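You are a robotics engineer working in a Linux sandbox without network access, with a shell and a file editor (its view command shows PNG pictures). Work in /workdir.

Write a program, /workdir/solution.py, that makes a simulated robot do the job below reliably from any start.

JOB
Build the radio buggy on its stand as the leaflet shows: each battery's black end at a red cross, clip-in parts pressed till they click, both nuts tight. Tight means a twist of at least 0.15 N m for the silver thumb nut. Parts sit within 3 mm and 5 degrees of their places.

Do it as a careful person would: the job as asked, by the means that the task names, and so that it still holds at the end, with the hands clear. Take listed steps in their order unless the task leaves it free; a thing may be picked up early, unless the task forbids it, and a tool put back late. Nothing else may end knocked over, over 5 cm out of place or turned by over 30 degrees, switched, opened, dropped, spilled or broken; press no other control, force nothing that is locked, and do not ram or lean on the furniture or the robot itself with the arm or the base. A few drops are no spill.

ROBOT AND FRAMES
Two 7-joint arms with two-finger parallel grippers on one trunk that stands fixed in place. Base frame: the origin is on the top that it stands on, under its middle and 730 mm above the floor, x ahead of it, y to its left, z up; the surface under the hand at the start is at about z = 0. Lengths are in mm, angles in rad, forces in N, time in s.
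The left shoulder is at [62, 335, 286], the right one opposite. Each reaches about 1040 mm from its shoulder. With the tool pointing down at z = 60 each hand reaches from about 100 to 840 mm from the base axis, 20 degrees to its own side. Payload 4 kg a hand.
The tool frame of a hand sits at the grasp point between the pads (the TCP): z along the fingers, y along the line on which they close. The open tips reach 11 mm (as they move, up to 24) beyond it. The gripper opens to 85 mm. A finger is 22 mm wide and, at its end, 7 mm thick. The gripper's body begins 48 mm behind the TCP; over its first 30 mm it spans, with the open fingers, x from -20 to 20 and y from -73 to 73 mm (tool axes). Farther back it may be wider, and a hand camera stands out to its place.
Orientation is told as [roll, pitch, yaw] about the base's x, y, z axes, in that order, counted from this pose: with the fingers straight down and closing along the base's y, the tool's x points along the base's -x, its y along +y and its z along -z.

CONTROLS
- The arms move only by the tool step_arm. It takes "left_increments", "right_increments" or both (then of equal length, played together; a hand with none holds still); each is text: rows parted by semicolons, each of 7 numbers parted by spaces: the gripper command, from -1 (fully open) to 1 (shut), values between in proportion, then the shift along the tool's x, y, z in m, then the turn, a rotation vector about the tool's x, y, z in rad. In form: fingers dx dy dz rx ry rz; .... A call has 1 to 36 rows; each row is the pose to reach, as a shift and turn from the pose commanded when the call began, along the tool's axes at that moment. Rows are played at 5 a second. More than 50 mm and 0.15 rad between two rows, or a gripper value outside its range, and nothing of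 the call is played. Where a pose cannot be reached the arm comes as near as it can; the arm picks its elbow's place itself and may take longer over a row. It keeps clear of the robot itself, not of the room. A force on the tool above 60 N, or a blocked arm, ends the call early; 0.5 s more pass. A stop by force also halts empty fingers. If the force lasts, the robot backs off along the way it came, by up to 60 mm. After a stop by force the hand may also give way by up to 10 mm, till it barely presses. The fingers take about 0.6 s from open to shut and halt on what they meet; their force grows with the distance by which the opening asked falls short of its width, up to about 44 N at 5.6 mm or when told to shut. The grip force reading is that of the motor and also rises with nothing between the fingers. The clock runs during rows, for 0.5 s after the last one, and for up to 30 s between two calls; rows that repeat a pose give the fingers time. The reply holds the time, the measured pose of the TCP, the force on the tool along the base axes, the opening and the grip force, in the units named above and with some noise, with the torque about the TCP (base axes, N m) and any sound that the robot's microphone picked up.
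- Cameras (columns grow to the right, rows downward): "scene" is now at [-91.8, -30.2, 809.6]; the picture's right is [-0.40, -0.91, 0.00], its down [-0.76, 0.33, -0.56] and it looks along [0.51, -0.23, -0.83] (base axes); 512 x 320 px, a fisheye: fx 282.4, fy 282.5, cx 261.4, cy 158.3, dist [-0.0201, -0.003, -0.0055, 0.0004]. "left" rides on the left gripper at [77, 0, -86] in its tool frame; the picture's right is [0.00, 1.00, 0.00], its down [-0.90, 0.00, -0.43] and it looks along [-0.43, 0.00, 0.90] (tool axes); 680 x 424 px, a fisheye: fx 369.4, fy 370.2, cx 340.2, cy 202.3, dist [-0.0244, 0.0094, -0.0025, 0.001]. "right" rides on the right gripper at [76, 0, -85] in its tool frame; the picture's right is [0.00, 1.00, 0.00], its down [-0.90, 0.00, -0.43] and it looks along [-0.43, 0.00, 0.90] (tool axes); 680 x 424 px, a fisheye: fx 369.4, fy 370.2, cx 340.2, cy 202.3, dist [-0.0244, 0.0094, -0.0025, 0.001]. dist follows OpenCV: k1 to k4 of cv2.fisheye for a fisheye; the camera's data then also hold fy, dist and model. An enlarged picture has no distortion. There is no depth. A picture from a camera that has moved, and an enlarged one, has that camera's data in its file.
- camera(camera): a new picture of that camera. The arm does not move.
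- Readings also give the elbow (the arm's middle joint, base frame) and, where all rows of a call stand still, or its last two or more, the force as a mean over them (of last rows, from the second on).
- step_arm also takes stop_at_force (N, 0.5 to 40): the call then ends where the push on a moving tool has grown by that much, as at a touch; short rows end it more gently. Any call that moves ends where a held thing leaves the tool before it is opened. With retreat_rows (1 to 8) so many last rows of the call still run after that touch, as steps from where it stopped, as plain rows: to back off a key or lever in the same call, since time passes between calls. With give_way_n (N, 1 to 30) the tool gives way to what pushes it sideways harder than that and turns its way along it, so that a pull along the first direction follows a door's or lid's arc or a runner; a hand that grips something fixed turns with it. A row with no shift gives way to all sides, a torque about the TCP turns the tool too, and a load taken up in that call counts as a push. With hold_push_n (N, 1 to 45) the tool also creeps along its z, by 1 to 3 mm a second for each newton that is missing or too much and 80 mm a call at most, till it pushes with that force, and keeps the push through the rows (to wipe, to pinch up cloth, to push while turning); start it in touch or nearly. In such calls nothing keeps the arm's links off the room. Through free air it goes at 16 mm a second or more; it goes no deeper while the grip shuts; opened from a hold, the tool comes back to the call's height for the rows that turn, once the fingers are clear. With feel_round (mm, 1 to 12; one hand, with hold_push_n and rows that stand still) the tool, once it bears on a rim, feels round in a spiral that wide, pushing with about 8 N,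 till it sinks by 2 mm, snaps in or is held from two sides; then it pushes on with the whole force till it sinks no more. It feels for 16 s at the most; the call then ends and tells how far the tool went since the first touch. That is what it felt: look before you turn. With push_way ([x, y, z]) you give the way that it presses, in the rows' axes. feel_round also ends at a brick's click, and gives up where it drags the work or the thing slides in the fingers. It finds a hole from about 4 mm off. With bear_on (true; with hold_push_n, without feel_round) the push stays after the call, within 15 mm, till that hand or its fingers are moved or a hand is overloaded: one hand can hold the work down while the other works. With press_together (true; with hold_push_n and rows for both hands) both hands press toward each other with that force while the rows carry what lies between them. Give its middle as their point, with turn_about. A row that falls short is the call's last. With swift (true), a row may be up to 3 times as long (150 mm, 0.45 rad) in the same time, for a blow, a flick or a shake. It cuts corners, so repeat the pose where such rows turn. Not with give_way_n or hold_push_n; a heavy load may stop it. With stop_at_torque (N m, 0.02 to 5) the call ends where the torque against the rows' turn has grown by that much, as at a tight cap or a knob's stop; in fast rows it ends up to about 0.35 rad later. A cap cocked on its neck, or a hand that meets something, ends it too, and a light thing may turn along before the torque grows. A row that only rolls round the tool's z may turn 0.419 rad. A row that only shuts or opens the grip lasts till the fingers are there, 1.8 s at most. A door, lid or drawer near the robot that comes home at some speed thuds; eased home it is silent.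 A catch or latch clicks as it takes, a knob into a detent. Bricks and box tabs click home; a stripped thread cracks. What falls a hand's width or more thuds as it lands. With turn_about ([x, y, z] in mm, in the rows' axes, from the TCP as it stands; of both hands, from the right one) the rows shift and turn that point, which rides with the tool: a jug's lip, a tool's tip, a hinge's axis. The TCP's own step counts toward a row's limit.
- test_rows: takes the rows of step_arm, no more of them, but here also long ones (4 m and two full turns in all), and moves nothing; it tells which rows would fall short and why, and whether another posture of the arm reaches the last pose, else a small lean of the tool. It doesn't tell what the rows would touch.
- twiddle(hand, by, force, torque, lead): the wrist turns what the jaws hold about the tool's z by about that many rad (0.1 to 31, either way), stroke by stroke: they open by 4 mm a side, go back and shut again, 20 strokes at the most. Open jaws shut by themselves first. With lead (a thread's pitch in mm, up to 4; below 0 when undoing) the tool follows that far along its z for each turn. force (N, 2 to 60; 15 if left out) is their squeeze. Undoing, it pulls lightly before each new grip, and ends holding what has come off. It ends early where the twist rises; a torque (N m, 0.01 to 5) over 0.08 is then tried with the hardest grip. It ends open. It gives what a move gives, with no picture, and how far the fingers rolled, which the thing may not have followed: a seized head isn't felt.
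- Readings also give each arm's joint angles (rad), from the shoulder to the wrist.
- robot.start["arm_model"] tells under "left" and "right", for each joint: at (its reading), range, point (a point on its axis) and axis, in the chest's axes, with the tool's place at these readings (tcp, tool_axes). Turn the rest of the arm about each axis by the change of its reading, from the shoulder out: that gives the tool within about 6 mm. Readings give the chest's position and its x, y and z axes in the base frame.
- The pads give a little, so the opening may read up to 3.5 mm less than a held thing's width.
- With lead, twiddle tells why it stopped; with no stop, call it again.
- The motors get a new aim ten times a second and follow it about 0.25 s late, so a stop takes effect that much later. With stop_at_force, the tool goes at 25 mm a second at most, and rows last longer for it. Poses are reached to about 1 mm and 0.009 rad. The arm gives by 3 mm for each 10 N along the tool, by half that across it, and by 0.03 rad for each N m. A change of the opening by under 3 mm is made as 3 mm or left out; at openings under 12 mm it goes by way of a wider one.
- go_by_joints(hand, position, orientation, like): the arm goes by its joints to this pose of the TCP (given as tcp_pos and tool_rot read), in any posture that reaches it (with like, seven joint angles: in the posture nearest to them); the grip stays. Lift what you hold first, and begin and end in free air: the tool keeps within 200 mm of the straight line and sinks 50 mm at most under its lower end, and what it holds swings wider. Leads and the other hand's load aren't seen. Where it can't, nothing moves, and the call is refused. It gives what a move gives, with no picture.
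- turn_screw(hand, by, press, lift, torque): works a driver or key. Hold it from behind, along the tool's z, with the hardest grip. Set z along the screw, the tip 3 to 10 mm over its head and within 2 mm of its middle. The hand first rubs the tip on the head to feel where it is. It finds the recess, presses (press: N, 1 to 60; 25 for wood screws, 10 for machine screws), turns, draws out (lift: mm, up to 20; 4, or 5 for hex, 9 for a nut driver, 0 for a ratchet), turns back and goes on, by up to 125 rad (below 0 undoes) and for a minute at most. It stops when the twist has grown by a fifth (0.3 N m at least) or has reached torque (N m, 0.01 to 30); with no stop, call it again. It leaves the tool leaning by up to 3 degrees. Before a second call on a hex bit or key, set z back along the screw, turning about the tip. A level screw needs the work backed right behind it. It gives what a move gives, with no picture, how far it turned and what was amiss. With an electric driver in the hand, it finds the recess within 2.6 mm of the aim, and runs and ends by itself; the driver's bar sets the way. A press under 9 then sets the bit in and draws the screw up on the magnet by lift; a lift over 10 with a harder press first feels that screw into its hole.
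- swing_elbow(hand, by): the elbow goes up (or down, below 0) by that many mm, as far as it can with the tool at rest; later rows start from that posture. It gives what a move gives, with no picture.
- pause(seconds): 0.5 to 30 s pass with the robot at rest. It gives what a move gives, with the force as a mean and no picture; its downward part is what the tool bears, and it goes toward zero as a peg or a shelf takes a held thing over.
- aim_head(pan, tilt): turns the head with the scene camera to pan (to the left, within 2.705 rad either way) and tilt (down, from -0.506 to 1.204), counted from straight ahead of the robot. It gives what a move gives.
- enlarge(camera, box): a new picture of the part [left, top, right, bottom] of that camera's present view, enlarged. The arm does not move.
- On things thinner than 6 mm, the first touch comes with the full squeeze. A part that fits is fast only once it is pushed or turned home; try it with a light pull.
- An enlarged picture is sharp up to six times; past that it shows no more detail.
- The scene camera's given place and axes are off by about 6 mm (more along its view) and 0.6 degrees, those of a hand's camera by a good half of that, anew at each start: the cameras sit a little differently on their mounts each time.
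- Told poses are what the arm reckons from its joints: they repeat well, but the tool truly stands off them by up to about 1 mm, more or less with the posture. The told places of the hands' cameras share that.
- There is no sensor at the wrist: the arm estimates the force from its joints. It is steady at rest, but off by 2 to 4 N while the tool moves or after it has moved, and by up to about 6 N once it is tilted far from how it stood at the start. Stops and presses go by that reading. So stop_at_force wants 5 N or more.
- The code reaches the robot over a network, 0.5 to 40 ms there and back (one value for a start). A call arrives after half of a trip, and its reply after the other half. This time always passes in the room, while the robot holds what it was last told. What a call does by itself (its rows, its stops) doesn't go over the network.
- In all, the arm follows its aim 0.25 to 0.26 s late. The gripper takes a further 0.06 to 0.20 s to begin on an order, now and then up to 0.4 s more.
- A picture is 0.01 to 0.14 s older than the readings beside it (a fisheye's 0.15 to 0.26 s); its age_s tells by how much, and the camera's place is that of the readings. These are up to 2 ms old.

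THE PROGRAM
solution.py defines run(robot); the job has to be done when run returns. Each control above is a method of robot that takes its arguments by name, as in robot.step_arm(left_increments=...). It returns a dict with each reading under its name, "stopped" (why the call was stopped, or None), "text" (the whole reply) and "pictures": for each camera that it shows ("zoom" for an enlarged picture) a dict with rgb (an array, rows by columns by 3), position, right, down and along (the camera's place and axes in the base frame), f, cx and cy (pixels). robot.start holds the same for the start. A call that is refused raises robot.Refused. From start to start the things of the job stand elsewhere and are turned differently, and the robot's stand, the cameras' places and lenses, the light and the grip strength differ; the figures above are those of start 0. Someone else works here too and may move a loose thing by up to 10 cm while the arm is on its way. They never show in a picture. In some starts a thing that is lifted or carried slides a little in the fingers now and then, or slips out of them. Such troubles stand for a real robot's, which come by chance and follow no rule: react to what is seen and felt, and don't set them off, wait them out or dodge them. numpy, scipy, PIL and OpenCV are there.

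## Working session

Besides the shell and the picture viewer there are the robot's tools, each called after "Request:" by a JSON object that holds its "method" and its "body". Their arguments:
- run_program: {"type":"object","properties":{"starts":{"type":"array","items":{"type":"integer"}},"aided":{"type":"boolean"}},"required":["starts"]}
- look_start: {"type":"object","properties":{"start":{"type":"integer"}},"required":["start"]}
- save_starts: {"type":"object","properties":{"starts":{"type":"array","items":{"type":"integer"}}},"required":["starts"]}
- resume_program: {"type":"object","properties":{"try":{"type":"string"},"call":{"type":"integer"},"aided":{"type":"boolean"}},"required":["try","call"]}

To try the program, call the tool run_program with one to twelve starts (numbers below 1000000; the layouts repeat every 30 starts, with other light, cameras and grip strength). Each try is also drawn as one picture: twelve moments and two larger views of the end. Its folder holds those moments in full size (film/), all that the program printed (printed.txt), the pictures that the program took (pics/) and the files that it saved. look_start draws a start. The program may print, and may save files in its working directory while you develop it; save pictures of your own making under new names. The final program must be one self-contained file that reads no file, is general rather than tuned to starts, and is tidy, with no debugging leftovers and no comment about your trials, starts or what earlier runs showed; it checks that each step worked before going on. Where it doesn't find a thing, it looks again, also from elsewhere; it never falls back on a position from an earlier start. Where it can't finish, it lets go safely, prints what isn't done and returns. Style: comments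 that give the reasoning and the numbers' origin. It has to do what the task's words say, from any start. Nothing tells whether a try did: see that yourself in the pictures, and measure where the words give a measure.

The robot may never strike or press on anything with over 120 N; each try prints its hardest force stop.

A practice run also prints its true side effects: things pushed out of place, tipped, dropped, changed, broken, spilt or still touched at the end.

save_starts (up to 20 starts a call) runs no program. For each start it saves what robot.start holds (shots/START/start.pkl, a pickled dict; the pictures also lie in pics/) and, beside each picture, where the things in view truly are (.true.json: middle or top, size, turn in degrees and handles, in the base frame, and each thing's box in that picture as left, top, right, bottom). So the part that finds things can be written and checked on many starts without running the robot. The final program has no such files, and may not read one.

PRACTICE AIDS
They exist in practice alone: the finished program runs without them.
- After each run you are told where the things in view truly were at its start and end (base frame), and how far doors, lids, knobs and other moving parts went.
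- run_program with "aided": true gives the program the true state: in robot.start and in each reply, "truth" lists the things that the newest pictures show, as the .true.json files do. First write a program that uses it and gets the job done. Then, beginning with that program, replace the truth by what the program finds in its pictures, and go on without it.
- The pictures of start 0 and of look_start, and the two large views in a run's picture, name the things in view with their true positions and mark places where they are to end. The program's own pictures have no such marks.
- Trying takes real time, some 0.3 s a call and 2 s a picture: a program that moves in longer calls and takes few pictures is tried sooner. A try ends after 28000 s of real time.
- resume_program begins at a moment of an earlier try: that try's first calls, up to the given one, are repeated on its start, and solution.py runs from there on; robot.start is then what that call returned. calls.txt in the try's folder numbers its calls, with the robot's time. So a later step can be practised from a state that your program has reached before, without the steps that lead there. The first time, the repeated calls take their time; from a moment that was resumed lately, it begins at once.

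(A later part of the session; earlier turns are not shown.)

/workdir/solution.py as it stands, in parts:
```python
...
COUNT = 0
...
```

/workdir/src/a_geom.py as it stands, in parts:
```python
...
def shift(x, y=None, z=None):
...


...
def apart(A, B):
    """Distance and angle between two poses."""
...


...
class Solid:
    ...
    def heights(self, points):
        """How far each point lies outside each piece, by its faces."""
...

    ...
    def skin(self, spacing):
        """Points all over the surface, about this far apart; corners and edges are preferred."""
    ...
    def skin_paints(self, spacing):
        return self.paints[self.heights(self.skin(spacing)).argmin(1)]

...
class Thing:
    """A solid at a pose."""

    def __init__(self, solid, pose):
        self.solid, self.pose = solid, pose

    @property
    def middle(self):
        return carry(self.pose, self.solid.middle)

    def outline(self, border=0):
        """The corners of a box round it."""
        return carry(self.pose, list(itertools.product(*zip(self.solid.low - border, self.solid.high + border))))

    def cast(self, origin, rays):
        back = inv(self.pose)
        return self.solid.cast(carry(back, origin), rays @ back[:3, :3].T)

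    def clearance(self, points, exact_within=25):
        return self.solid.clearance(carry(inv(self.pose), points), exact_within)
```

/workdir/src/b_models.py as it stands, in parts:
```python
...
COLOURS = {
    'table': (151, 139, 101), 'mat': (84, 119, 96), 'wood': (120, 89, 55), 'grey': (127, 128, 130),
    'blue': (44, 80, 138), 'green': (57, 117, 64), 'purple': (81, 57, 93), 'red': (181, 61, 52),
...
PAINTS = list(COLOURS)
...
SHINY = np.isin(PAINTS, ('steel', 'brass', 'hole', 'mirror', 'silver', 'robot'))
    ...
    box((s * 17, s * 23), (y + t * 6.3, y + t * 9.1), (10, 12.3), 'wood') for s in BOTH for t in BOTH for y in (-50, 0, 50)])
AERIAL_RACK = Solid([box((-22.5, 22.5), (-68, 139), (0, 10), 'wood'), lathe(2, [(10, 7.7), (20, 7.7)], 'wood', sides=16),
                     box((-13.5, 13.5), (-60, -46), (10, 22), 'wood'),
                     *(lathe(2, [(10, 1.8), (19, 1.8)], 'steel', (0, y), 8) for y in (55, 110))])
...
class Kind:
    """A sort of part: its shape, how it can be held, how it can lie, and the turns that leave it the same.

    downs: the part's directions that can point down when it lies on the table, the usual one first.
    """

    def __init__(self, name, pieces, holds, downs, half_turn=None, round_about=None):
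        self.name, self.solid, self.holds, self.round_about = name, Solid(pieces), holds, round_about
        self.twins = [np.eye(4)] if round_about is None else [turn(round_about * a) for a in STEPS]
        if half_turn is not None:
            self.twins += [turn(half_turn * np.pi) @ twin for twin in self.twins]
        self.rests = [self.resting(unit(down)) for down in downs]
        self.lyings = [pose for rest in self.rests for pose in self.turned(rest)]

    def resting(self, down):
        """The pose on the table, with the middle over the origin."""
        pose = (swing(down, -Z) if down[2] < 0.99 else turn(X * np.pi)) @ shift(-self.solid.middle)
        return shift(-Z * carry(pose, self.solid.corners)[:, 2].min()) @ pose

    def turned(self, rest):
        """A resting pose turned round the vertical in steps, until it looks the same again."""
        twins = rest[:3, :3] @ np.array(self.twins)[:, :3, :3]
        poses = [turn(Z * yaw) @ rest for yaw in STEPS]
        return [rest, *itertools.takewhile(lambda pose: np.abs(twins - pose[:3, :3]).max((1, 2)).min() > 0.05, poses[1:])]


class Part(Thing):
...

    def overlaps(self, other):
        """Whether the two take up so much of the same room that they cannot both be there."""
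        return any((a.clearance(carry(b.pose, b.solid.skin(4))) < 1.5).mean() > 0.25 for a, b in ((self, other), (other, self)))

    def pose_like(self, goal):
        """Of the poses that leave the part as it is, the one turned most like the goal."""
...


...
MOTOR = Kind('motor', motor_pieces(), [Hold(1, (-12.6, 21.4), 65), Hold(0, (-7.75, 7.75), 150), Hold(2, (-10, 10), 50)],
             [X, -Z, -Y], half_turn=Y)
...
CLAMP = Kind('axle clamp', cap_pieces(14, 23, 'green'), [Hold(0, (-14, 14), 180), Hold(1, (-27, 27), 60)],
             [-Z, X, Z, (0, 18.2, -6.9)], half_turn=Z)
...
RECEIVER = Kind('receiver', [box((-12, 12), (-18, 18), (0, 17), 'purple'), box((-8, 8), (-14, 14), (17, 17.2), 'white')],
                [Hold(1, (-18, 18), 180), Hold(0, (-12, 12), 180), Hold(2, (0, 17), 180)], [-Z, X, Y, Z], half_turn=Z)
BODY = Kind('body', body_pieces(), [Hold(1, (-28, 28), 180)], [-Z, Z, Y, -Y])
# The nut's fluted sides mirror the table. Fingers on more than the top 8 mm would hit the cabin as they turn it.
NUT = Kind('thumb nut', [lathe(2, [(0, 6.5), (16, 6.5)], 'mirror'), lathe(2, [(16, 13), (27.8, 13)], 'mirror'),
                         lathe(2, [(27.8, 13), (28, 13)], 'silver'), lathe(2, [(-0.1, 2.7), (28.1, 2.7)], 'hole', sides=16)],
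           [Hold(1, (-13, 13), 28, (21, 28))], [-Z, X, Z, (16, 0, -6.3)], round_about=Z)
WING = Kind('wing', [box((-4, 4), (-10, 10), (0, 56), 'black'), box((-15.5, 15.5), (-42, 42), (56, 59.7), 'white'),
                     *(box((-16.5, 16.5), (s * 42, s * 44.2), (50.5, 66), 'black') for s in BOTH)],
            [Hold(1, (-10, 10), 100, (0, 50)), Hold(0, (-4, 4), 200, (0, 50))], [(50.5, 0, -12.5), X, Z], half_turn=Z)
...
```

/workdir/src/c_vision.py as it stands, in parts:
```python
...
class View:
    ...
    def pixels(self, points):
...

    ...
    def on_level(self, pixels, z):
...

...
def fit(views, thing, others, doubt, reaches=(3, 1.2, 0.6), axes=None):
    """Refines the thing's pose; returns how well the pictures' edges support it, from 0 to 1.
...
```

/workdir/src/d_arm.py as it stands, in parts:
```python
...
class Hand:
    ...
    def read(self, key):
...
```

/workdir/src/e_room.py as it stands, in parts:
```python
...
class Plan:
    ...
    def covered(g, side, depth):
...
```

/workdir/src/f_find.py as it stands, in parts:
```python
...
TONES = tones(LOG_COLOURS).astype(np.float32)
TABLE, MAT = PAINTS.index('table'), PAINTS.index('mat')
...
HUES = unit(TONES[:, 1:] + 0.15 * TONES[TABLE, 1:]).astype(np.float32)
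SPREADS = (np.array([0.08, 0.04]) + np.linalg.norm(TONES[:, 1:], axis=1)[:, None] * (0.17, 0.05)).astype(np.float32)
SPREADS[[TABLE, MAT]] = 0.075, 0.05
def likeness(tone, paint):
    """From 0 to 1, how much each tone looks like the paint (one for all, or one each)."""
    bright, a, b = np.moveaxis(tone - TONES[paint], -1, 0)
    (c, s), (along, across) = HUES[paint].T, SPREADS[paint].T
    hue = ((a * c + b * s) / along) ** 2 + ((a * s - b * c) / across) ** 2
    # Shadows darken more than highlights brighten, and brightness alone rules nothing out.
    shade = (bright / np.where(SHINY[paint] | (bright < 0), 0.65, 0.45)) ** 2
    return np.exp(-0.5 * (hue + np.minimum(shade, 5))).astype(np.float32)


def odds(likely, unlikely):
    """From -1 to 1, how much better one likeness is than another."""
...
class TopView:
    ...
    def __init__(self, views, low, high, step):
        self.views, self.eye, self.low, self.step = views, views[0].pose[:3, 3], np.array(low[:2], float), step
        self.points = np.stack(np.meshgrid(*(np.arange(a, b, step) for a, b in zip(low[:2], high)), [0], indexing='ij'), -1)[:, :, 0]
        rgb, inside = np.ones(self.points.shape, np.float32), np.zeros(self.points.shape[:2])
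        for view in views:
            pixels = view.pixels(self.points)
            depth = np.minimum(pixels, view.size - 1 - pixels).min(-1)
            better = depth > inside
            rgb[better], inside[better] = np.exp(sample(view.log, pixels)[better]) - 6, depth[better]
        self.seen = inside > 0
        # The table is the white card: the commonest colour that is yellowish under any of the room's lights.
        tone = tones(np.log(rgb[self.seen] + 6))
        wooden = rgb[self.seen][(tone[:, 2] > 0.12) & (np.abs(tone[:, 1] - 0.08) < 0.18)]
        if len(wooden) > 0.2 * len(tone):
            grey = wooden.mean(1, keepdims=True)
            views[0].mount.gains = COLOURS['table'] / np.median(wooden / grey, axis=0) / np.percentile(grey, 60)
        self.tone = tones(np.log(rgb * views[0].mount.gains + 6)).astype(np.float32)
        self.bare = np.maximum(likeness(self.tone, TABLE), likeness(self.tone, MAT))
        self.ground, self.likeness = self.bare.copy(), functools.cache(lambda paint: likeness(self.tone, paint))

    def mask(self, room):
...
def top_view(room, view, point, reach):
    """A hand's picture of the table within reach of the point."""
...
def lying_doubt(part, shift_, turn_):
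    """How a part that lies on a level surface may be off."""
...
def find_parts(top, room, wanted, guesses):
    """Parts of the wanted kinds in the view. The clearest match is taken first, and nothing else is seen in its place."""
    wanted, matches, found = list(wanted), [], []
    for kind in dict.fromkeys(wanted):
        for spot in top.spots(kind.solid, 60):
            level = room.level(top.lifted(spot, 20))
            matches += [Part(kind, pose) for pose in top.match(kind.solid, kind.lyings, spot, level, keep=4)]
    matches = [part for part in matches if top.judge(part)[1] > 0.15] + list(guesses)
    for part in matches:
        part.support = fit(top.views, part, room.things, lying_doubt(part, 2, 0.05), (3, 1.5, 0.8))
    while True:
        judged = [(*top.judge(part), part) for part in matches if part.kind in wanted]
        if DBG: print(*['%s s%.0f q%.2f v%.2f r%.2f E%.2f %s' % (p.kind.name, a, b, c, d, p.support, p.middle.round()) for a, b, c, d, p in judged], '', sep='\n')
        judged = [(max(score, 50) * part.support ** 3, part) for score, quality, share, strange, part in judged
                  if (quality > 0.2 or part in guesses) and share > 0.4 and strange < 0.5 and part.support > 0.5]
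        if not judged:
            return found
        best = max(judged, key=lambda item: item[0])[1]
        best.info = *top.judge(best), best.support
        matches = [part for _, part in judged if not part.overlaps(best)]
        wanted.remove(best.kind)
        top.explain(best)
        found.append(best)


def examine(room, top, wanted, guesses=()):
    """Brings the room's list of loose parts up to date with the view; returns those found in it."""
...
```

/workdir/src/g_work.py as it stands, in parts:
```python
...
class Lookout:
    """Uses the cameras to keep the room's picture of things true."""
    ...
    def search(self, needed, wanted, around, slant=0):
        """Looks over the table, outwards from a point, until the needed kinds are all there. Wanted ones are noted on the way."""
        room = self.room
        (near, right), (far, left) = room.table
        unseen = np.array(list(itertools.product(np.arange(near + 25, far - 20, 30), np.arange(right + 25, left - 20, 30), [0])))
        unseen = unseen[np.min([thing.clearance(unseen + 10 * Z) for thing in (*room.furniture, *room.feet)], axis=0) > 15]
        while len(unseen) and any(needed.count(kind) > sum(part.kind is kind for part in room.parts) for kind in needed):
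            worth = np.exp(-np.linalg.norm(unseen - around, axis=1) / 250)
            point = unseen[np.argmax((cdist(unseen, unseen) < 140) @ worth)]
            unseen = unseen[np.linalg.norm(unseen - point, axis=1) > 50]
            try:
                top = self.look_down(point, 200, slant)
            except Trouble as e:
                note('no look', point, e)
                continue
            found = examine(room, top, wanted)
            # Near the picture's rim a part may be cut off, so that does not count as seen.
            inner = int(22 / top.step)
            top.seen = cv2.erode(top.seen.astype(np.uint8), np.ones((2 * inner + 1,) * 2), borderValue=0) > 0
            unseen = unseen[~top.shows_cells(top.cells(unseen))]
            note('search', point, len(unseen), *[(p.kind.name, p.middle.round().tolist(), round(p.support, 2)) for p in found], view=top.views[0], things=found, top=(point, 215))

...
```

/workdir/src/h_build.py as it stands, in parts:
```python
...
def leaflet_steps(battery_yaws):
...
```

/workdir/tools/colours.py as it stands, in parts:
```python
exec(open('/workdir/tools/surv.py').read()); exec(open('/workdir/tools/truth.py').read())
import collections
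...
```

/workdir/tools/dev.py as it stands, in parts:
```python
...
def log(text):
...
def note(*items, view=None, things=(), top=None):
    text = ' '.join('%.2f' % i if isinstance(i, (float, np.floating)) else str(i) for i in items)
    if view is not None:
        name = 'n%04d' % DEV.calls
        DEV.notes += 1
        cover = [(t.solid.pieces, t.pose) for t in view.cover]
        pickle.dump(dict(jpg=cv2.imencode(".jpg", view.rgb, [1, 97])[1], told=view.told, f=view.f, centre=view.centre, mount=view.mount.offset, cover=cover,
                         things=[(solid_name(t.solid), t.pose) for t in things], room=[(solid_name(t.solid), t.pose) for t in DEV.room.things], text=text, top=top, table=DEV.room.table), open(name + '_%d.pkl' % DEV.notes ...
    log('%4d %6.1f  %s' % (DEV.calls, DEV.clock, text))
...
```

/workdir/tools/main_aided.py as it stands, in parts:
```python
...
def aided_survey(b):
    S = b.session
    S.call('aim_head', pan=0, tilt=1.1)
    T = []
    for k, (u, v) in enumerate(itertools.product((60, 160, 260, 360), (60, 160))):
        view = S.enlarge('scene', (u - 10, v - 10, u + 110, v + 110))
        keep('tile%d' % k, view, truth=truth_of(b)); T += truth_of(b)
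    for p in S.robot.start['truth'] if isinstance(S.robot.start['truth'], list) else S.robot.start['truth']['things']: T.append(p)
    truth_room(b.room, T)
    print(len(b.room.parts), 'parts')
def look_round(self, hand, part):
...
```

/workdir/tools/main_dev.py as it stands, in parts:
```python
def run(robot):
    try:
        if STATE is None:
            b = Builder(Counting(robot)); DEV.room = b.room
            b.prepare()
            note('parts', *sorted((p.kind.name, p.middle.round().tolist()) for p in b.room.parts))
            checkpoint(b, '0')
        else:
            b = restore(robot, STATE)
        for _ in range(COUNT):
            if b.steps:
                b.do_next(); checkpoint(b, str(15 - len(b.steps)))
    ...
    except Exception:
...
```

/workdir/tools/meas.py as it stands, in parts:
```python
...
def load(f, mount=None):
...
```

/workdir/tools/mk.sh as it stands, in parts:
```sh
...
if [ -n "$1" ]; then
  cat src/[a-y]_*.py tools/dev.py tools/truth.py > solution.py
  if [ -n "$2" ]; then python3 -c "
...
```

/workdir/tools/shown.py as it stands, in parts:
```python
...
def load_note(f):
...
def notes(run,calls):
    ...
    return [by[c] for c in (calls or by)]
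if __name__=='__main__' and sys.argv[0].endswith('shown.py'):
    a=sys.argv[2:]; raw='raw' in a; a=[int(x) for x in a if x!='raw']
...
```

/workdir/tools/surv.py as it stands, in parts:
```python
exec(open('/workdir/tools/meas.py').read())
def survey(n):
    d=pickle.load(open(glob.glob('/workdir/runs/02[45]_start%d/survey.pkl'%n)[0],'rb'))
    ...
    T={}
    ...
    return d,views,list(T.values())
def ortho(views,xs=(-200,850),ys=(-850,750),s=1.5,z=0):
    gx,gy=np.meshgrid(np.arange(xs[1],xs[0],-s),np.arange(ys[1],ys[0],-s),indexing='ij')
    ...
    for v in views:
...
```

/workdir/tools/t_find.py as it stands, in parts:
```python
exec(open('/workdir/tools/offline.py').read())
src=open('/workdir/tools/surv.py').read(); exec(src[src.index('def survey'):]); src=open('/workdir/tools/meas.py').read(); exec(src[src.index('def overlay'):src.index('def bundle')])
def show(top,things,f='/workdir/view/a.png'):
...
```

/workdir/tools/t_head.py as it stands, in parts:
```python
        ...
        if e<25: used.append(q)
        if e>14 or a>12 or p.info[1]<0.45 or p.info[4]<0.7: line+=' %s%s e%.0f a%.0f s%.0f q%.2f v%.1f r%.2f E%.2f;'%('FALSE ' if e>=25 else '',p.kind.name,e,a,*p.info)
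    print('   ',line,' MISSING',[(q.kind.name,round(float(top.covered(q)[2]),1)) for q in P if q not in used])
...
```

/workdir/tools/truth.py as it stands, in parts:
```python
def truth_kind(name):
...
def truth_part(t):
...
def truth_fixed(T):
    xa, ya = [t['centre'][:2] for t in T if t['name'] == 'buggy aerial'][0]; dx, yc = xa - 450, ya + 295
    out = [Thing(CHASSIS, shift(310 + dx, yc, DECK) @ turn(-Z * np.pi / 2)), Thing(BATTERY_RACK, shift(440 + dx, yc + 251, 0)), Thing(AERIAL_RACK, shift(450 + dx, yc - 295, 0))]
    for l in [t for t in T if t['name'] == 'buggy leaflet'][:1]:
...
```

View /workdir/view/a.png

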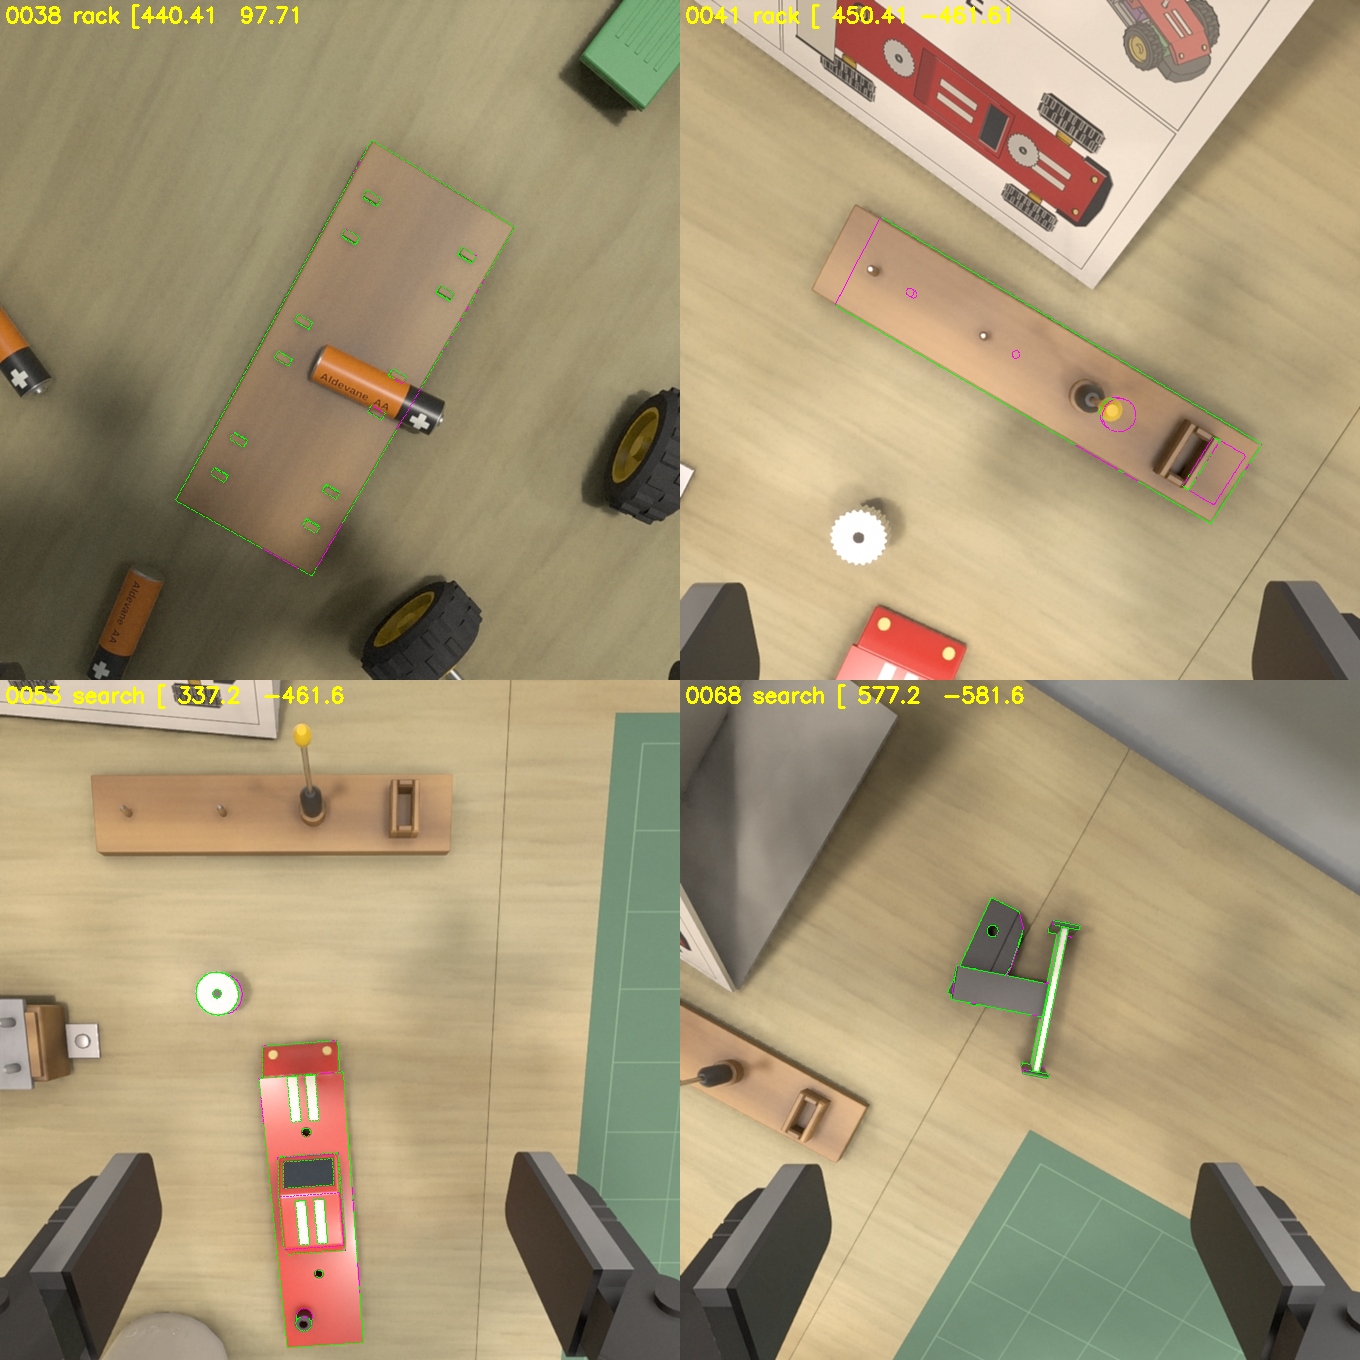

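```bash
cd /workdir && cat > tools/t_view.py <<'E'
"""t_view.py run [calls]: offline finder on saved top views; compares with truth"""
import sys
A=sys.argv[1:]; sys.argv=['x']
exec(open('/workdir/tools/shown.py').read()); exec(open('/workdir/tools/truth.py').read())
src=open('/workdir/tools/surv.py').read(); exec(src[src.index('def survey'):src.index('def ortho')])
DBG='dbg' in A; A=[a for a in A if a!='dbg']
def note(*a,**k): pass
KIT=[s.kind for s in leaflet_steps([0]*3)]
class FakeRoom(Room):
    def __init__(s): pass
    def screens(s,eye): return s.cover
def view_room(f,T):
    d=pickle.load(open(f,'rb')); v=load_note(f); room=FakeRoom(); room.cover=v.cover; room.table=d['table']
    fixed,_=truth_fixed(T); room.chassis=v.room[0]; room.racks=[v.room[1],fixed[2]]; room.parts=[]
    return d,v,room
if __name__=='__main__' and A:
  for run in A[0].split(','):
    n=int(run.split('start')[1]); T=survey(n%30)[2]; P=[truth_part(t) for t in T if truth_kind(t['name'])]
    good=[]; t0=time.time(); cnt=0
    for f in notes(run,[int(a) for a in A[1:]]):
        if pickle.load(open(f,'rb')).get('top') is None: continue
        d,v,room=view_room(f,T); top=top_view(room,v,*d['top']); F=examine(room,top,KIT); used=[]; line=''; cnt+=1
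        for p in F:
            q=min([q for q in P if q.kind is p.kind]+[Part(p.kind,shift(9e3,0,0))],key=lambda q:np.linalg.norm(q.middle-p.middle)); e=np.linalg.norm(p.middle-q.middle)
            a=np.degrees(apart(p.pose_like(q.pose),q.pose)[1])
            if e<20: used.append(q); good.append((p.kind.name,*p.info))
            if e>8 or a>12: line+=' %s%s e%.0f a%.0f s%.0f q%.2f v%.1f r%.2f E%.2f;'%('FALSE ' if e>=20 else '',p.kind.name,e,a,*p.info)
        miss=[(q.kind.name,round(float(top.covered(q)[2]),1)) for q in P if q not in used and top.covered(q)[2]>0.8]
        if line or miss: print(f.split('/n')[-1][:4],line,'MISSING '+str(miss) if miss else '')
    print(run,cnt,'views %.1f s each'%((time.time()-t0)/cnt))
    pickle.dump(good,open('/tmp/good_%s.pkl'%run,'wb'))
E
cat > /tmp/t.py <<'E'
import sys; sys.argv=['x']
exec(open('/workdir/tools/shown.py').read())
v=load_note(notes('026_start4',[41])[0])
for p in [(176,206),(133,288),(578,444),(532,520)]: print(v.on_level(p,10)-(450,-445,0))
for p in [(193,269),(305,336)]: print(v.on_level(p,19)-(450,-445,0))
for p in [(510,419),(537,436),(503,488),(474,471)]: print(v.on_level(p,22)-(450,-445,0))
E
python3 /tmp/t.py
```

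```text
[ 20.86 134.1   10.  ]
[-20.91 134.32  10.  ]
[ 22.22 -83.18  10.  ]
[-20.16 -84.56  10.  ]
[  0.43 112.3   19.  ]
[ 0.22 54.44 19.  ]
[ 15.24 -45.49  22.  ]
[ 14.92 -60.45  22.  ]
[-13.48 -60.1   22.  ]
[-13.51 -44.14  22.  ]
```

```bash
cd /workdir && sed -i "s/box((-22.5, 22.5), (-68, 139), (0, 10), 'wood')/box((-21, 21), (-85, 135), (0, 10), 'wood')/; s/box((-13.5, 13.5), (-60, -46), (10, 22), 'wood')/box((-14, 14), (-61, -45), (10, 24), 'wood')/" src/b_models.py && sed -i 's/yc + 251/yc + 247.5/' tools/truth.py && export OMP_NUM_THREADS=1 OPENBLAS_NUM_THREADS=1 && (python3 tools/t_view.py 026_start4 > /tmp/h1.txt 2>&1 & python3 tools/t_view.py 026_start17 > /tmp/h2.txt 2>&1; wait); cat /tmp/h1.txt /tmp/h2.txt | cut -c1-220 | sed 's/thumb //g'
cat > tools/good.py <<'E'
import pickle,glob,numpy as np
G=[g for f in glob.glob('/tmp/good_*.pkl') for g in pickle.load(open(f,'rb'))]
for k in sorted({g[0] for g in G}):
    a=np.array([g[1:] for g in G if g[0]==k]); print('%-14s n%3d'%(k,len(a)),'score',np.percentile(a[:,0],(0,50)).round(),'q',np.percentile(a[:,1],(0,10,50)).round(2),'ring',np.percentile(a[:,3],(50,100)).round(2),'E',np.percentile(a[:,4],(0,10,50)).round(2))
E
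python3 tools/good.py
```

```text
Traceback (most recent call last):
  File "/workdir/tools/t_view.py", line 8, in <module>
    KIT=[s.kind for s in leaflet_steps([0]*3)]
                         ^^^^^^^^^^^^^
NameError: name 'leaflet_steps' is not defined
Traceback (most recent call last):
  File "/workdir/tools/t_view.py", line 8, in <module>
    KIT=[s.kind for s in leaflet_steps([0]*3)]
                         ^^^^^^^^^^^^^
NameError: name 'leaflet_steps' is not defined
```

```bash
cd /workdir && head -5 tools/meas.py | cut -c1-200; sed -i "s/\[a-[a-x]\]_/[a-y]_/" tools/meas.py; export OMP_NUM_THREADS=1 OPENBLAS_NUM_THREADS=1 && (python3 tools/t_view.py 026_start4 > /tmp/h1.txt 2>&1 & python3 tools/t_view.py 026_start17 > /tmp/h2.txt 2>&1; wait); cat /tmp/h1.txt /tmp/h2.txt | cut -c1-220 | sed 's/thumb //g'; python3 tools/good.py
```

```text
import sys, json, glob, pickle
import numpy as np, cv2
np.set_printoptions(suppress=True, precision=2, linewidth=200)
exec(''.join(open('/workdir/src/'+f).read() for f in ('a_geom.py','b_models.py','c_vision.py')))
def load(f, mount=None):
Traceback (most recent call last):
  File "/workdir/tools/t_view.py", line 8, in <module>
    KIT=[s.kind for s in leaflet_steps([0]*3)]
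                         ^^^^^^^^^^^^^
NameError: name 'leaflet_steps' is not defined
Traceback (most recent call last):
  File "/workdir/tools/t_view.py", line 8, in <module>
    KIT=[s.kind for s in leaflet_steps([0]*3)]
                         ^^^^^^^^^^^^^
NameError: name 'leaflet_steps' is not defined
```

```bash
cd /workdir && sed -i "4s|.*|exec(''.join(open(f).read() for f in sorted(glob.glob('/workdir/src/[a-y]_*.py')))); import time|" tools/meas.py; export OMP_NUM_THREADS=1 OPENBLAS_NUM_THREADS=1 && (python3 tools/t_view.py 026_start4 > /tmp/h1.txt 2>&1 & python3 tools/t_view.py 026_start17 > /tmp/h2.txt 2>&1; wait); cat /tmp/h1.txt /tmp/h2.txt | cut -c1-220 | sed 's/thumb //g'; python3 tools/good.py
```

```text
0050  FALSE nut e353 a92 s27 q0.36 v1.0 r0.00 E0.69; 
0059  FALSE nut e307 a68 s70 q48.20 v0.8 r0.10 E0.60; 
0065  FALSE front axle e127 a25 s1152 q0.64 v0.4 r0.05 E0.89; 
0068  wing e2 a177 s1180 q0.63 v1.0 r0.09 E0.85; bumper e1 a180 s816 q0.51 v1.0 r0.01 E0.65; 
0075  FALSE nut e330 a68 s68 q9.41 v0.6 r0.02 E0.70; 
0078  FALSE nut e352 a90 s66 q39.05 v0.8 r0.00 E0.53; 
0090  FALSE nut e378 a0 s128 q0.36 v0.8 r0.29 E0.64; 
0092  FALSE nut e427 a90 s102 q4.18 v1.0 r0.14 E0.62; FALSE nut e430 a90 s-0 q3.82 v1.0 r0.37 E0.61; 
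0095  FALSE nut e347 a90 s75 q23.87 v0.8 r0.00 E0.55; 
0133  motor e2 a90 s263 q0.45 v1.0 r0.00 E0.88; FALSE nut e355 a91 s69 q2.90 v1.0 r0.03 E0.64; FALSE nut e414 a90 s31 q1.85 v1.0 r0.08 E0.54; 
0136  FALSE nut e512 a90 s76 q10.25 v0.6 r0.00 E0.54; 
0141  FALSE nut e311 a91 s70 q1.46 v1.0 r0.07 E0.51; MISSING [('axle clamp', 1.0)]
0171  FALSE nut e371 a90 s36 q2.05 v0.6 r0.00 E0.57; 
0187  wing e9 a169 s547 q0.27 v1.0 r0.13 E0.52; 
0196  FALSE nut e323 a90 s130 q43.24 v0.9 r0.05 E0.54; MISSING [('axle clamp', 1.0)]
0216  FALSE nut e572 a90 s152 q5.60 v1.0 r0.01 E0.52; 
0232  FALSE nut e347 a90 s67 q39.84 v0.8 r0.00 E0.62; 
0238  FALSE nut e453 a69 s71 q0.31 v0.7 r0.36 E0.65; 
0247  wing e2 a177 s1222 q0.53 v0.9 r0.15 E0.79; 
026_start4 68 views 4.9 s each
0046  FALSE nut e97 a68 s52 q2.38 v1.0 r0.10 E0.52; 
0049  battery e8 a11 s420 q0.53 v1.0 r0.06 E0.57; FALSE nut e641 a90 s130 q5.97 v1.0 r0.00 E0.51; 
0057  battery e9 a6 s230 q0.35 v1.0 r0.20 E0.58; 
0060  FALSE nut e77 a90 s275 q15.26 v1.0 r0.19 E0.55; 
0062  bumper e2 a180 s1017 q0.59 v1.0 r0.00 E0.98; 
0067  motor e4 a90 s283 q0.42 v1.0 r0.00 E0.90; 
0071  FALSE nut e168 a69 s224 q1.11 v1.0 r0.46 E0.57; MISSING [('receiver', 1.0)]
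0077  FALSE nut e517 a69 s88 q0.72 v0.7 r0.01 E0.51; 
0080  bumper e1 a180 s861 q0.48 v0.8 r0.00 E0.94; FALSE nut e117 a69 s211 q0.81 v0.4 r0.48 E0.50; FALSE nut e222 a90 s88 q3.89 v1.0 r0.04 E0.54; 
0083  FALSE front axle e163 a12 s1473 q0.57 v0.8 r0.19 E0.81; FALSE nut e265 a90 s43 q9.39 v0.8 r0.00 E0.52; 
0086  motor e2 a90 s237 q0.37 v1.0 r0.00 E0.74; 
0110  bumper e1 a180 s1317 q0.72 v1.0 r0.00 E0.96; 
0113  MISSING [('axle clamp', 1.0)]
0116  bumper e0 a180 s1434 q0.77 v1.0 r0.00 E0.97; 
0121  motor e4 a90 s289 q0.76 v0.5 r0.24 E0.63; 
0128  receiver e1 a179 s447 q0.37 v0.9 r0.00 E1.00; 
0134  battery e9 a1 s322 q0.53 v0.9 r0.16 E0.83; FALSE nut e407 a0 s103 q0.31 v0.7 r0.01 E0.72; 
0139  motor e6 a90 s303 q0.42 v1.0 r0.00 E0.88; 
0149  FALSE bumper e27 a113 s649 q0.84 v0.5 r0.13 E0.70; 
0152  FALSE bumper e386 a172 s280 q0.53 v0.5 r0.07 E0.80; FALSE nut e545 a0 s126 q0.45 v0.6 r0.00 E0.69; FALSE nut e609 a69 s88 q0.33 v0.4 r0.03 E0.61; 
0162  bumper e1 a180 s1354 q0.76 v1.0 r0.00 E0.98; 
0167  FALSE motor e739 a93 s55 q0.26 v0.5 r0.15 E0.68; 
0172  motor e4 a91 s218 q0.44 v0.7 r0.06 E0.57; 
0185  FALSE nut e508 a68 s109 q0.45 v0.9 r0.49 E0.57; 
0190  motor e2 a90 s203 q0.37 v0.8 r0.00 E0.76; 
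0198  FALSE nut e450 a90 s79 q3.64 v1.0 r0.00 E0.59; 
0201  MISSING [('receiver', 1.0)]
0253  FALSE motor e1054 a90 s107 q0.33 v0.6 r0.27 E0.61; 
026_start17 69 views 5.4 s each
aerial         n 11 score [-189. -131.] q [-0.51 -0.39 -0.34] ring [0.01 0.12] E [0.8  0.81 0.84]
axle clamp     n  5 score [ 746. 1582.] q [0.37 0.55 0.88] ring [0.04 0.08] E [0.72 0.72 0.76]
battery        n 26 score [230. 344.] q [0.34 0.38 0.5 ] ring [0.  0.2] E [0.57 0.73 0.84]
body           n 12 score [4297. 6180.] q [0.46 0.54 0.66] ring [0.   0.24] E [0.74 0.84 0.87]
bumper         n 15 score [ 682. 1145.] q [0.4  0.49 0.61] ring [0.   0.19] E [0.64 0.69 0.97]
front axle     n 11 score [ 703. 1225.] q [0.43 0.49 0.62] ring [0.04 0.22] E [0.66 0.71 0.82]
gearbox cover  n 12 score [ 581. 2162.] q [0.22 0.36 0.77] ring [0.04 0.2 ] E [0.64 0.76 0.8 ]
motor          n 20 score [160. 281.] q [0.23 0.36 0.41] ring [0.   0.24] E [0.57 0.73 0.88]
rear axle      n  7 score [1138. 1393.] q [0.49 0.5  0.61] ring [0.02 0.15] E [0.72 0.73 0.82]
receiver       n 10 score [219. 383.] q [0.21 0.24 0.33] ring [0.   0.01] E [0.96 0.97 0.99]
thumb nut      n 22 score [213. 476.] q [0.65 0.73 0.84] ring [0.   0.08] E [0.88 0.89 0.93]
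wing           n  7 score [547. 729.] q [0.27 0.28 0.35] ring [0.07 0.15] E [0.52 0.65 0.85]
```

```bash
cd /workdir && cat > /tmp/t.py <<'E'
import sys; sys.argv=['x']
exec(open('/workdir/tools/t_view.py').read())
import collections
D=collections.defaultdict(list); ims=[]
for run in ('026_start4','026_start17'):
    n=int(run.split('start')[1]); T=survey(n)[2]; P=[truth_part(t) for t in T if truth_kind(t['name'])]
    for f in notes(run,[]):
        if pickle.load(open(f,'rb')).get('top') is None: continue
        d,v,room=view_room(f,T); top=top_view(room,v,*d['top'])
        for q in P+room.racks+[room.chassis]:
            c,p,s=top.covered(q)
            if s<0.9: continue
            if isinstance(q,Part):
                q=Part(q.kind,q.pose)
                if fit([v],q,[],lying_doubt(q,2,.05))<0.7: continue
                c,p,s=top.covered(q)
            for k in np.unique(p):
                if (p==k).sum()>25: D[(q.kind.name if isinstance(q,Part) else 'fix',PAINTS[k])].append(np.r_[np.median(top.tone[c][p==k],axis=0)-TONES[k],odds(likeness(top.tone[c][p==k],k),top.bare[c][p==k]).mean()])
            if isinstance(q,Part) and q.kind in (RECEIVER,CLAMP,MOTOR) and len(ims)<200:
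                u=v.pixels(q.middle).astype(int); im=cv2.getRectSubPix(v.rgb,(110,110),tuple(map(float,u))); ims.append((q.kind.name,im[...,::-1]))
for k in sorted(D):
    a=np.array(D[k]); print('%-14s %-7s n%2d'%(*k,len(a)),'mean',a.mean(0).round(2),'sd',a.std(0).round(2),'min odds %.2f'%a[:,3].min())
ims=[im for k in ('receiver','axle clamp','motor') for im in [i for n,i in ims if n==k][:12]]
ims+= [ims[0]*0]*(-len(ims)%12); cv2.imwrite('/workdir/view/a.png',np.vstack([np.hstack(ims[i:i+12]) for i in range(0,len(ims),12)]))
E
python3 /tmp/t.py
```

```text
aerial         black   n 6 mean [-0.28  0.13  0.24  0.03] sd [0.07 0.01 0.01 0.03] min odds -0.00
aerial         steel   n 6 mean [-0.3   0.13  0.27 -0.39] sd [0.19 0.03 0.03 0.21] min odds -0.67
aerial         yellow  n 6 mean [ 0.38 -0.04 -0.39  0.34] sd [0.18 0.03 0.17 0.1 ] min odds 0.18
axle clamp     green   n 7 mean [ 0.4   0.19 -0.14  0.35] sd [0.23 0.14 0.1  0.37] min odds -0.25
battery        black   n19 mean [0.33 0.02 0.1  0.09] sd [0.26 0.01 0.02 0.12] min odds -0.06
battery        orange  n19 mean [ 0.01 -0.06 -0.19  0.59] sd [0.22 0.04 0.09 0.08] min odds 0.49
body           black   n 4 mean [-0.09 -0.09 -0.06  0.17] sd [0.15 0.07 0.04 0.06] min odds 0.08
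body           hole    n 4 mean [ 0.68  0.81  0.08 -0.  ] sd [0.13 0.14 0.03 0.  ] min odds -0.00
body           red     n 4 mean [ 0.14 -0.3  -0.05  0.56] sd [0.08 0.12 0.02 0.1 ] min odds 0.40
body           white   n 4 mean [ 0.03  0.01 -0.    0.52] sd [0.03 0.04 0.03 0.05] min odds 0.48
bumper         black   n11 mean [ 0.24 -0.02  0.02  0.55] sd [0.21 0.   0.01 0.08] min odds 0.43
bumper         hole    n11 mean [ 0.03 -0.   -0.03  0.76] sd [0.27 0.01 0.01 0.09] min odds 0.51
fix            grey    n 2 mean [-0.11  0.    0.03  0.87] sd [0.05 0.   0.01 0.01] min odds 0.86
fix            steel   n 6 mean [-0.13  0.11  0.15  0.23] sd [0.28 0.1  0.13 0.38] min odds -0.18
fix            wood    n12 mean [ 0.22 -0.07 -0.15  0.54] sd [0.13 0.03 0.05 0.18] min odds 0.25
front axle     black   n 4 mean [-0.14 -0.01  0.01  0.6 ] sd [0.25 0.   0.01 0.07] min odds 0.49
front axle     steel   n 4 mean [-0.09  0.01  0.05  0.51] sd [0.33 0.01 0.01 0.03] min odds 0.46
front axle     yellow  n 4 mean [-0.06 -0.02 -0.37  0.47] sd [0.25 0.01 0.14 0.02] min odds 0.45
gearbox cover  blue    n 8 mean [0.14 0.14 0.07 0.57] sd [0.42 0.14 0.08 0.21] min odds 0.19
motor          brass   n14 mean [ 0.13 -0.04 -0.22  0.43] sd [0.31 0.05 0.18 0.29] min odds -0.23
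motor          red     n14 mean [-0.01 -0.39  0.06  0.35] sd [0.25 0.12 0.05 0.08] min odds 0.20
motor          steel   n14 mean [ 0.2  -0.    0.02  0.3 ] sd [0.29 0.01 0.04 0.09] min odds 0.07
rear axle      black   n 2 mean [ 0.04 -0.01  0.01  0.64] sd [0.02 0.   0.   0.  ] min odds 0.63
rear axle      steel   n 2 mean [0.14 0.01 0.07 0.42] sd [0.02 0.01 0.01 0.03] min odds 0.39
rear axle      white   n 2 mean [-0.12  0.02  0.05  0.56] sd [0.03 0.   0.01 0.05] min odds 0.50
rear axle      yellow  n 2 mean [ 0.15 -0.02 -0.38  0.48] sd [0.03 0.   0.03 0.03] min odds 0.45
receiver       purple  n11 mean [ 0.43 -0.18  0.36  0.24] sd [0.28 0.03 0.06 0.1 ] min odds 0.01
thumb nut      hole    n 6 mean [ 1.62  0.01 -0.01  0.35] sd [0.14 0.01 0.01 0.06] min odds 0.28
thumb nut      mirror  n21 mean [-0.05  0.01 -0.05  0.14] sd [0.2  0.04 0.05 0.07] min odds 0.06
thumb nut      silver  n21 mean [ 0.24 -0.02 -0.01  0.75] sd [0.18 0.03 0.03 0.08] min odds 0.62
wing           black   n 2 mean [ 0.64 -0.02  0.05  0.2 ] sd [0.13 0.   0.01 0.02] min odds 0.18
wing           white   n 2 mean [-0.03  0.02  0.04  0.65] sd [0.03 0.   0.01 0.1 ] min odds 0.55
```

View /workdir/view/a.png

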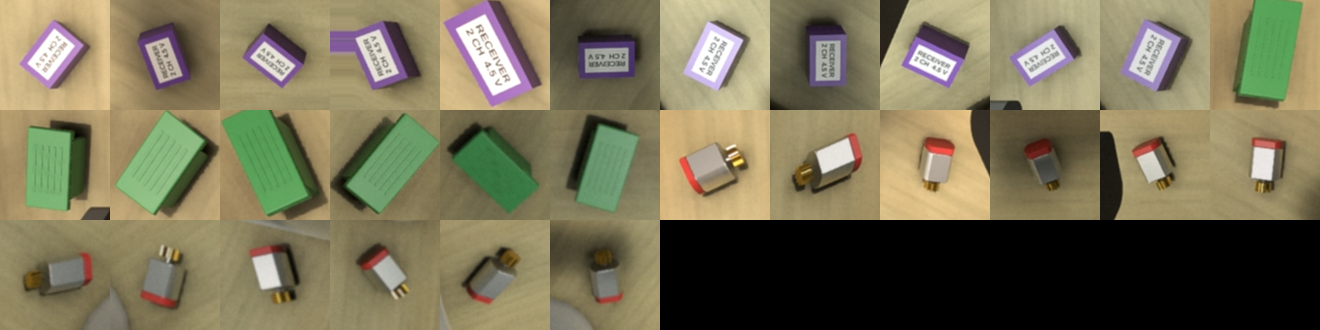

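```bash
cd /workdir && cat > /tmp/sub.py <<'E'
def sub(f,a,b,n=1):
    f='/workdir/'+f if not f.startswith('/') else f
    s=open(f).read(); assert s.count(a)>=1,(f,a); open(f,'w').write(s.replace(a,b) if n==0 else s.replace(a,b,n))
def cut(f,a,b,new):
    f='/workdir/'+f
    s=open(f).read(); i=s.index(a); j=s.index(b,i) if b else len(s); open(f,'w').write(s[:i]+new+s[j:])
E
python3 - <<'E'
exec(open('/tmp/sub.py').read())
sub('src/a_geom.py',"""        return self.paints[self.heights(self.skin(spacing)).argmin(1)]""","""        \"\"\"Later pieces paint over earlier ones, as labels do.\"\"\"
        return self.paints[::-1][(self.heights(self.skin(spacing))[:, ::-1] < 0.3).argmax(1)]""")
cut('src/b_models.py',"    'table': (151","}\nPAINTS","""    'table': (151, 139, 101), 'mat': (84, 119, 96), 'wood': (133, 102, 68), 'grey': (127, 128, 130),
    'blue': (54, 90, 148), 'green': (78, 146, 86), 'purple': (110, 76, 136), 'red': (180, 74, 64),
    'orange': (168, 94, 40), 'yellow': (118, 94, 30), 'black': (54, 53, 52), 'white': (188, 186, 179),
    'paper': (164, 160, 151), 'steel': (117, 115, 110), 'brass': (111, 91, 42), 'silver': (181, 179, 174),
    'mirror': (116, 107, 77), 'hole': (19, 19, 18), 'robot': (31, 31, 30),
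""")
f='src/f_find.py'
sub(f,"(0.17, 0.05)","(0.24, 0.06)")
sub(f,"np.where(SHINY[paint] | (bright < 0), 0.65, 0.45)","np.where((paint == TABLE) & (bright > 0), 0.45, 0.65)")
sub(f,"""        self.bare = np.maximum(likeness(self.tone, TABLE), likeness(self.tone, MAT))
        self.ground, self.likeness = self.bare.copy(), functools.cache(lambda paint: likeness(self.tone, paint))
""","""        self.likeness = functools.cache(lambda paint: likeness(self.tone, paint))
        # A green mat covers one end of the table. It differs from the green clamp by its size.
        span = (int(90 / step),) * 2
        mat = cv2.dilate((cv2.blur(self.likeness(MAT) * self.seen, span) > 0.25).astype(np.uint8), np.ones(span))
        self.bare = np.maximum(self.likeness(TABLE), mat * self.likeness(MAT))
        self.ground = self.bare.copy()
""")
cut(f,"        judged = [(max(score, 50)","        if not judged:","""        judged = [(max(score, 50) * part.support ** 3 * (1.3 if part.lies_as_usual else 1), part)
                  for score, quality, share, strange, part in judged
                  if (quality > 0.2 and score > 100 or part in guesses) and (share > 0.6 or score > 2500) and strange < 0.45
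                  and part.support > part.kind.least_support]
""")
f='src/b_models.py'
sub(f,"""    def overlaps(self""","""    @property
    def lies_as_usual(self):
        return any((self.pose @ twin)[2, :3] @ self.kind.rests[0][2, :3] > 0.95 for twin in self.kind.twins)

    def overlaps(self""")
sub(f,"half_turn=None, round_about=None):","half_turn=None, round_about=None, least_support=0.55):")
sub(f,"""the usual one first.
""","""the usual one first.
    least_support: the share of its edges that a picture has to show before it is believed.
""")
sub(f,"""        self.twins = [np.eye(4)] if""","""        self.least_support = least_support
        self.twins = [np.eye(4)] if""")
sub(f,"(16, 0, -6.3)], round_about=Z)","(16, 0, -6.3)], round_about=Z, least_support=0.72)")
sub(f,"# The nut's fluted sides mirror the table. Fingers","# The nut's fluted sides mirror the table, so only edges tell it from a shadow. Fingers")
sub('tools/t_view.py',"if e>8 or a>12:","if e>8 or a>12 and p.kind is not WING:")
E
export OMP_NUM_THREADS=1 OPENBLAS_NUM_THREADS=1 && (python3 tools/t_view.py 026_start4 > /tmp/h1.txt 2>&1 & python3 tools/t_view.py 026_start17 > /tmp/h2.txt 2>&1; wait); cat /tmp/h1.txt /tmp/h2.txt | cut -c1-220 | sed 's/thumb //g'; python3 tools/good.py
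```

```text
0084  axle clamp e8 a180 s961 q0.93 v0.6 r0.09 E0.58; 
0090  FALSE motor e251 a99 s127 q0.33 v0.8 r0.39 E0.61; 
0187  MISSING [('wing', 1.0)]
0196  FALSE bumper e781 a119 s809 q0.69 v0.7 r0.39 E0.59; 
026_start4 68 views 5.6 s each
0049  battery e8 a11 s473 q0.60 v1.0 r0.06 E0.57; 
0057  battery e8 a7 s291 q0.41 v1.0 r0.13 E0.62; 
0083  FALSE front axle e163 a12 s1620 q0.62 v0.8 r0.19 E0.81; 
0134  battery e9 a1 s374 q0.61 v0.9 r0.16 E0.83; 
0152  FALSE nut e425 a90 s365 q8.72 v1.0 r0.08 E0.73; 
0172  motor e3 a90 s228 q0.45 v0.7 r0.05 E0.67; 
0198  FALSE front axle e164 a11 s1484 q0.59 v0.8 r0.21 E0.72; 
0204  FALSE bumper e341 a91 s265 q0.44 v0.6 r0.07 E0.59; 
0253  FALSE motor e1054 a90 s107 q0.34 v0.6 r0.27 E0.63; 
026_start17 69 views 6.6 s each
aerial         n  8 score [-216. -128.] q [-0.6  -0.46 -0.25] ring [0.02 0.13] E [0.81 0.83 0.85]
axle clamp     n  8 score [ 961. 1412.] q [0.66 0.69 0.8 ] ring [0.04 0.18] E [0.58 0.74 0.84]
battery        n 26 score [244. 429.] q [0.38 0.44 0.6 ] ring [0.   0.18] E [0.57 0.77 0.84]
body           n 13 score [2595. 7291.] q [0.62 0.64 0.73] ring [0.   0.24] E [0.74 0.84 0.88]
bumper         n 15 score [ 751. 1398.] q [0.44 0.57 0.77] ring [0.   0.19] E [0.64 0.69 0.97]
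front axle     n  6 score [ 933. 1758.] q [0.48 0.51 0.65] ring [0.05 0.22] E [0.71 0.73 0.84]
gearbox cover  n 12 score [1637. 2406.] q [0.63 0.7  0.87] ring [0.04 0.2 ] E [0.65 0.75 0.81]
motor          n 20 score [172. 300.] q [0.28 0.3  0.42] ring [0.   0.05] E [0.57 0.75 0.88]
rear axle      n  3 score [1818. 2182.] q [0.66 0.67 0.71] ring [0.05 0.06] E [0.73 0.75 0.82]
receiver       n 12 score [581. 776.] q [0.58 0.63 0.7 ] ring [0.   0.01] E [0.6  0.89 0.98]
thumb nut      n 21 score [259. 470.] q [0.41 0.52 0.8 ] ring [0.   0.08] E [0.89 0.89 0.93]
wing           n  6 score [ 847. 1205.] q [0.34 0.41 0.59] ring [0.05 0.16] E [0.56 0.65 0.82]
```

```bash
cd /workdir && python3 - <<'E'
exec(open('/tmp/sub.py').read())
f='src/g_work.py'
sub(f,"np.arange(near + 25, far - 20, 30), np.arange(right + 25, left - 20, 30)","np.arange(near + 40, far - 40, 30), np.arange(right + 40, left - 40, 30)")
sub(f,"axis=0) > 15]","axis=0) > 30]")
sub(f,"axis=1) > 50]","axis=1) > 70]")
sub(f,"*[(p.kind.name, p.middle.round().tolist(), round(p.support, 2)) for p in found]","*found",0)
sub('tools/dev.py',"    text = ' '.join(","    items = ['%s(%d,%d,%d)%.2f' % (i.kind.name.split()[-1 if 'axle' not in i.kind.name else 0], *i.middle, i.support) if isinstance(i, Part) else i for i in items]\n    text = ' '.join(")
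sub('tools/main_dev.py',"*sorted((p.kind.name, p.middle.round().tolist()) for p in b.room.parts)","len(b.room.parts)")
E
cat > tools/lg.sh <<'E'
#!/bin/bash
# lg.sh RUN [width] [regex to keep]
grep -v -E "went|calibrate|REFUSED" /workdir/runs/$1*/log.txt | grep -E "${3:-.}" | sed -e 's/stopped in row \([0-9]*\) (.* hand): the force on the tool changed by as much as was asked.*/FORCE STOP/' -e 's/^ *\([0-9]*\) *[0-9.]* */\1 /' -e 's/  */ /g; s/\[ /[/g; s/ \]/]/g' | cut -c1-${2:-170}
E
tools/mk.sh tools/main_dev.py
```

```text
(no output)
```

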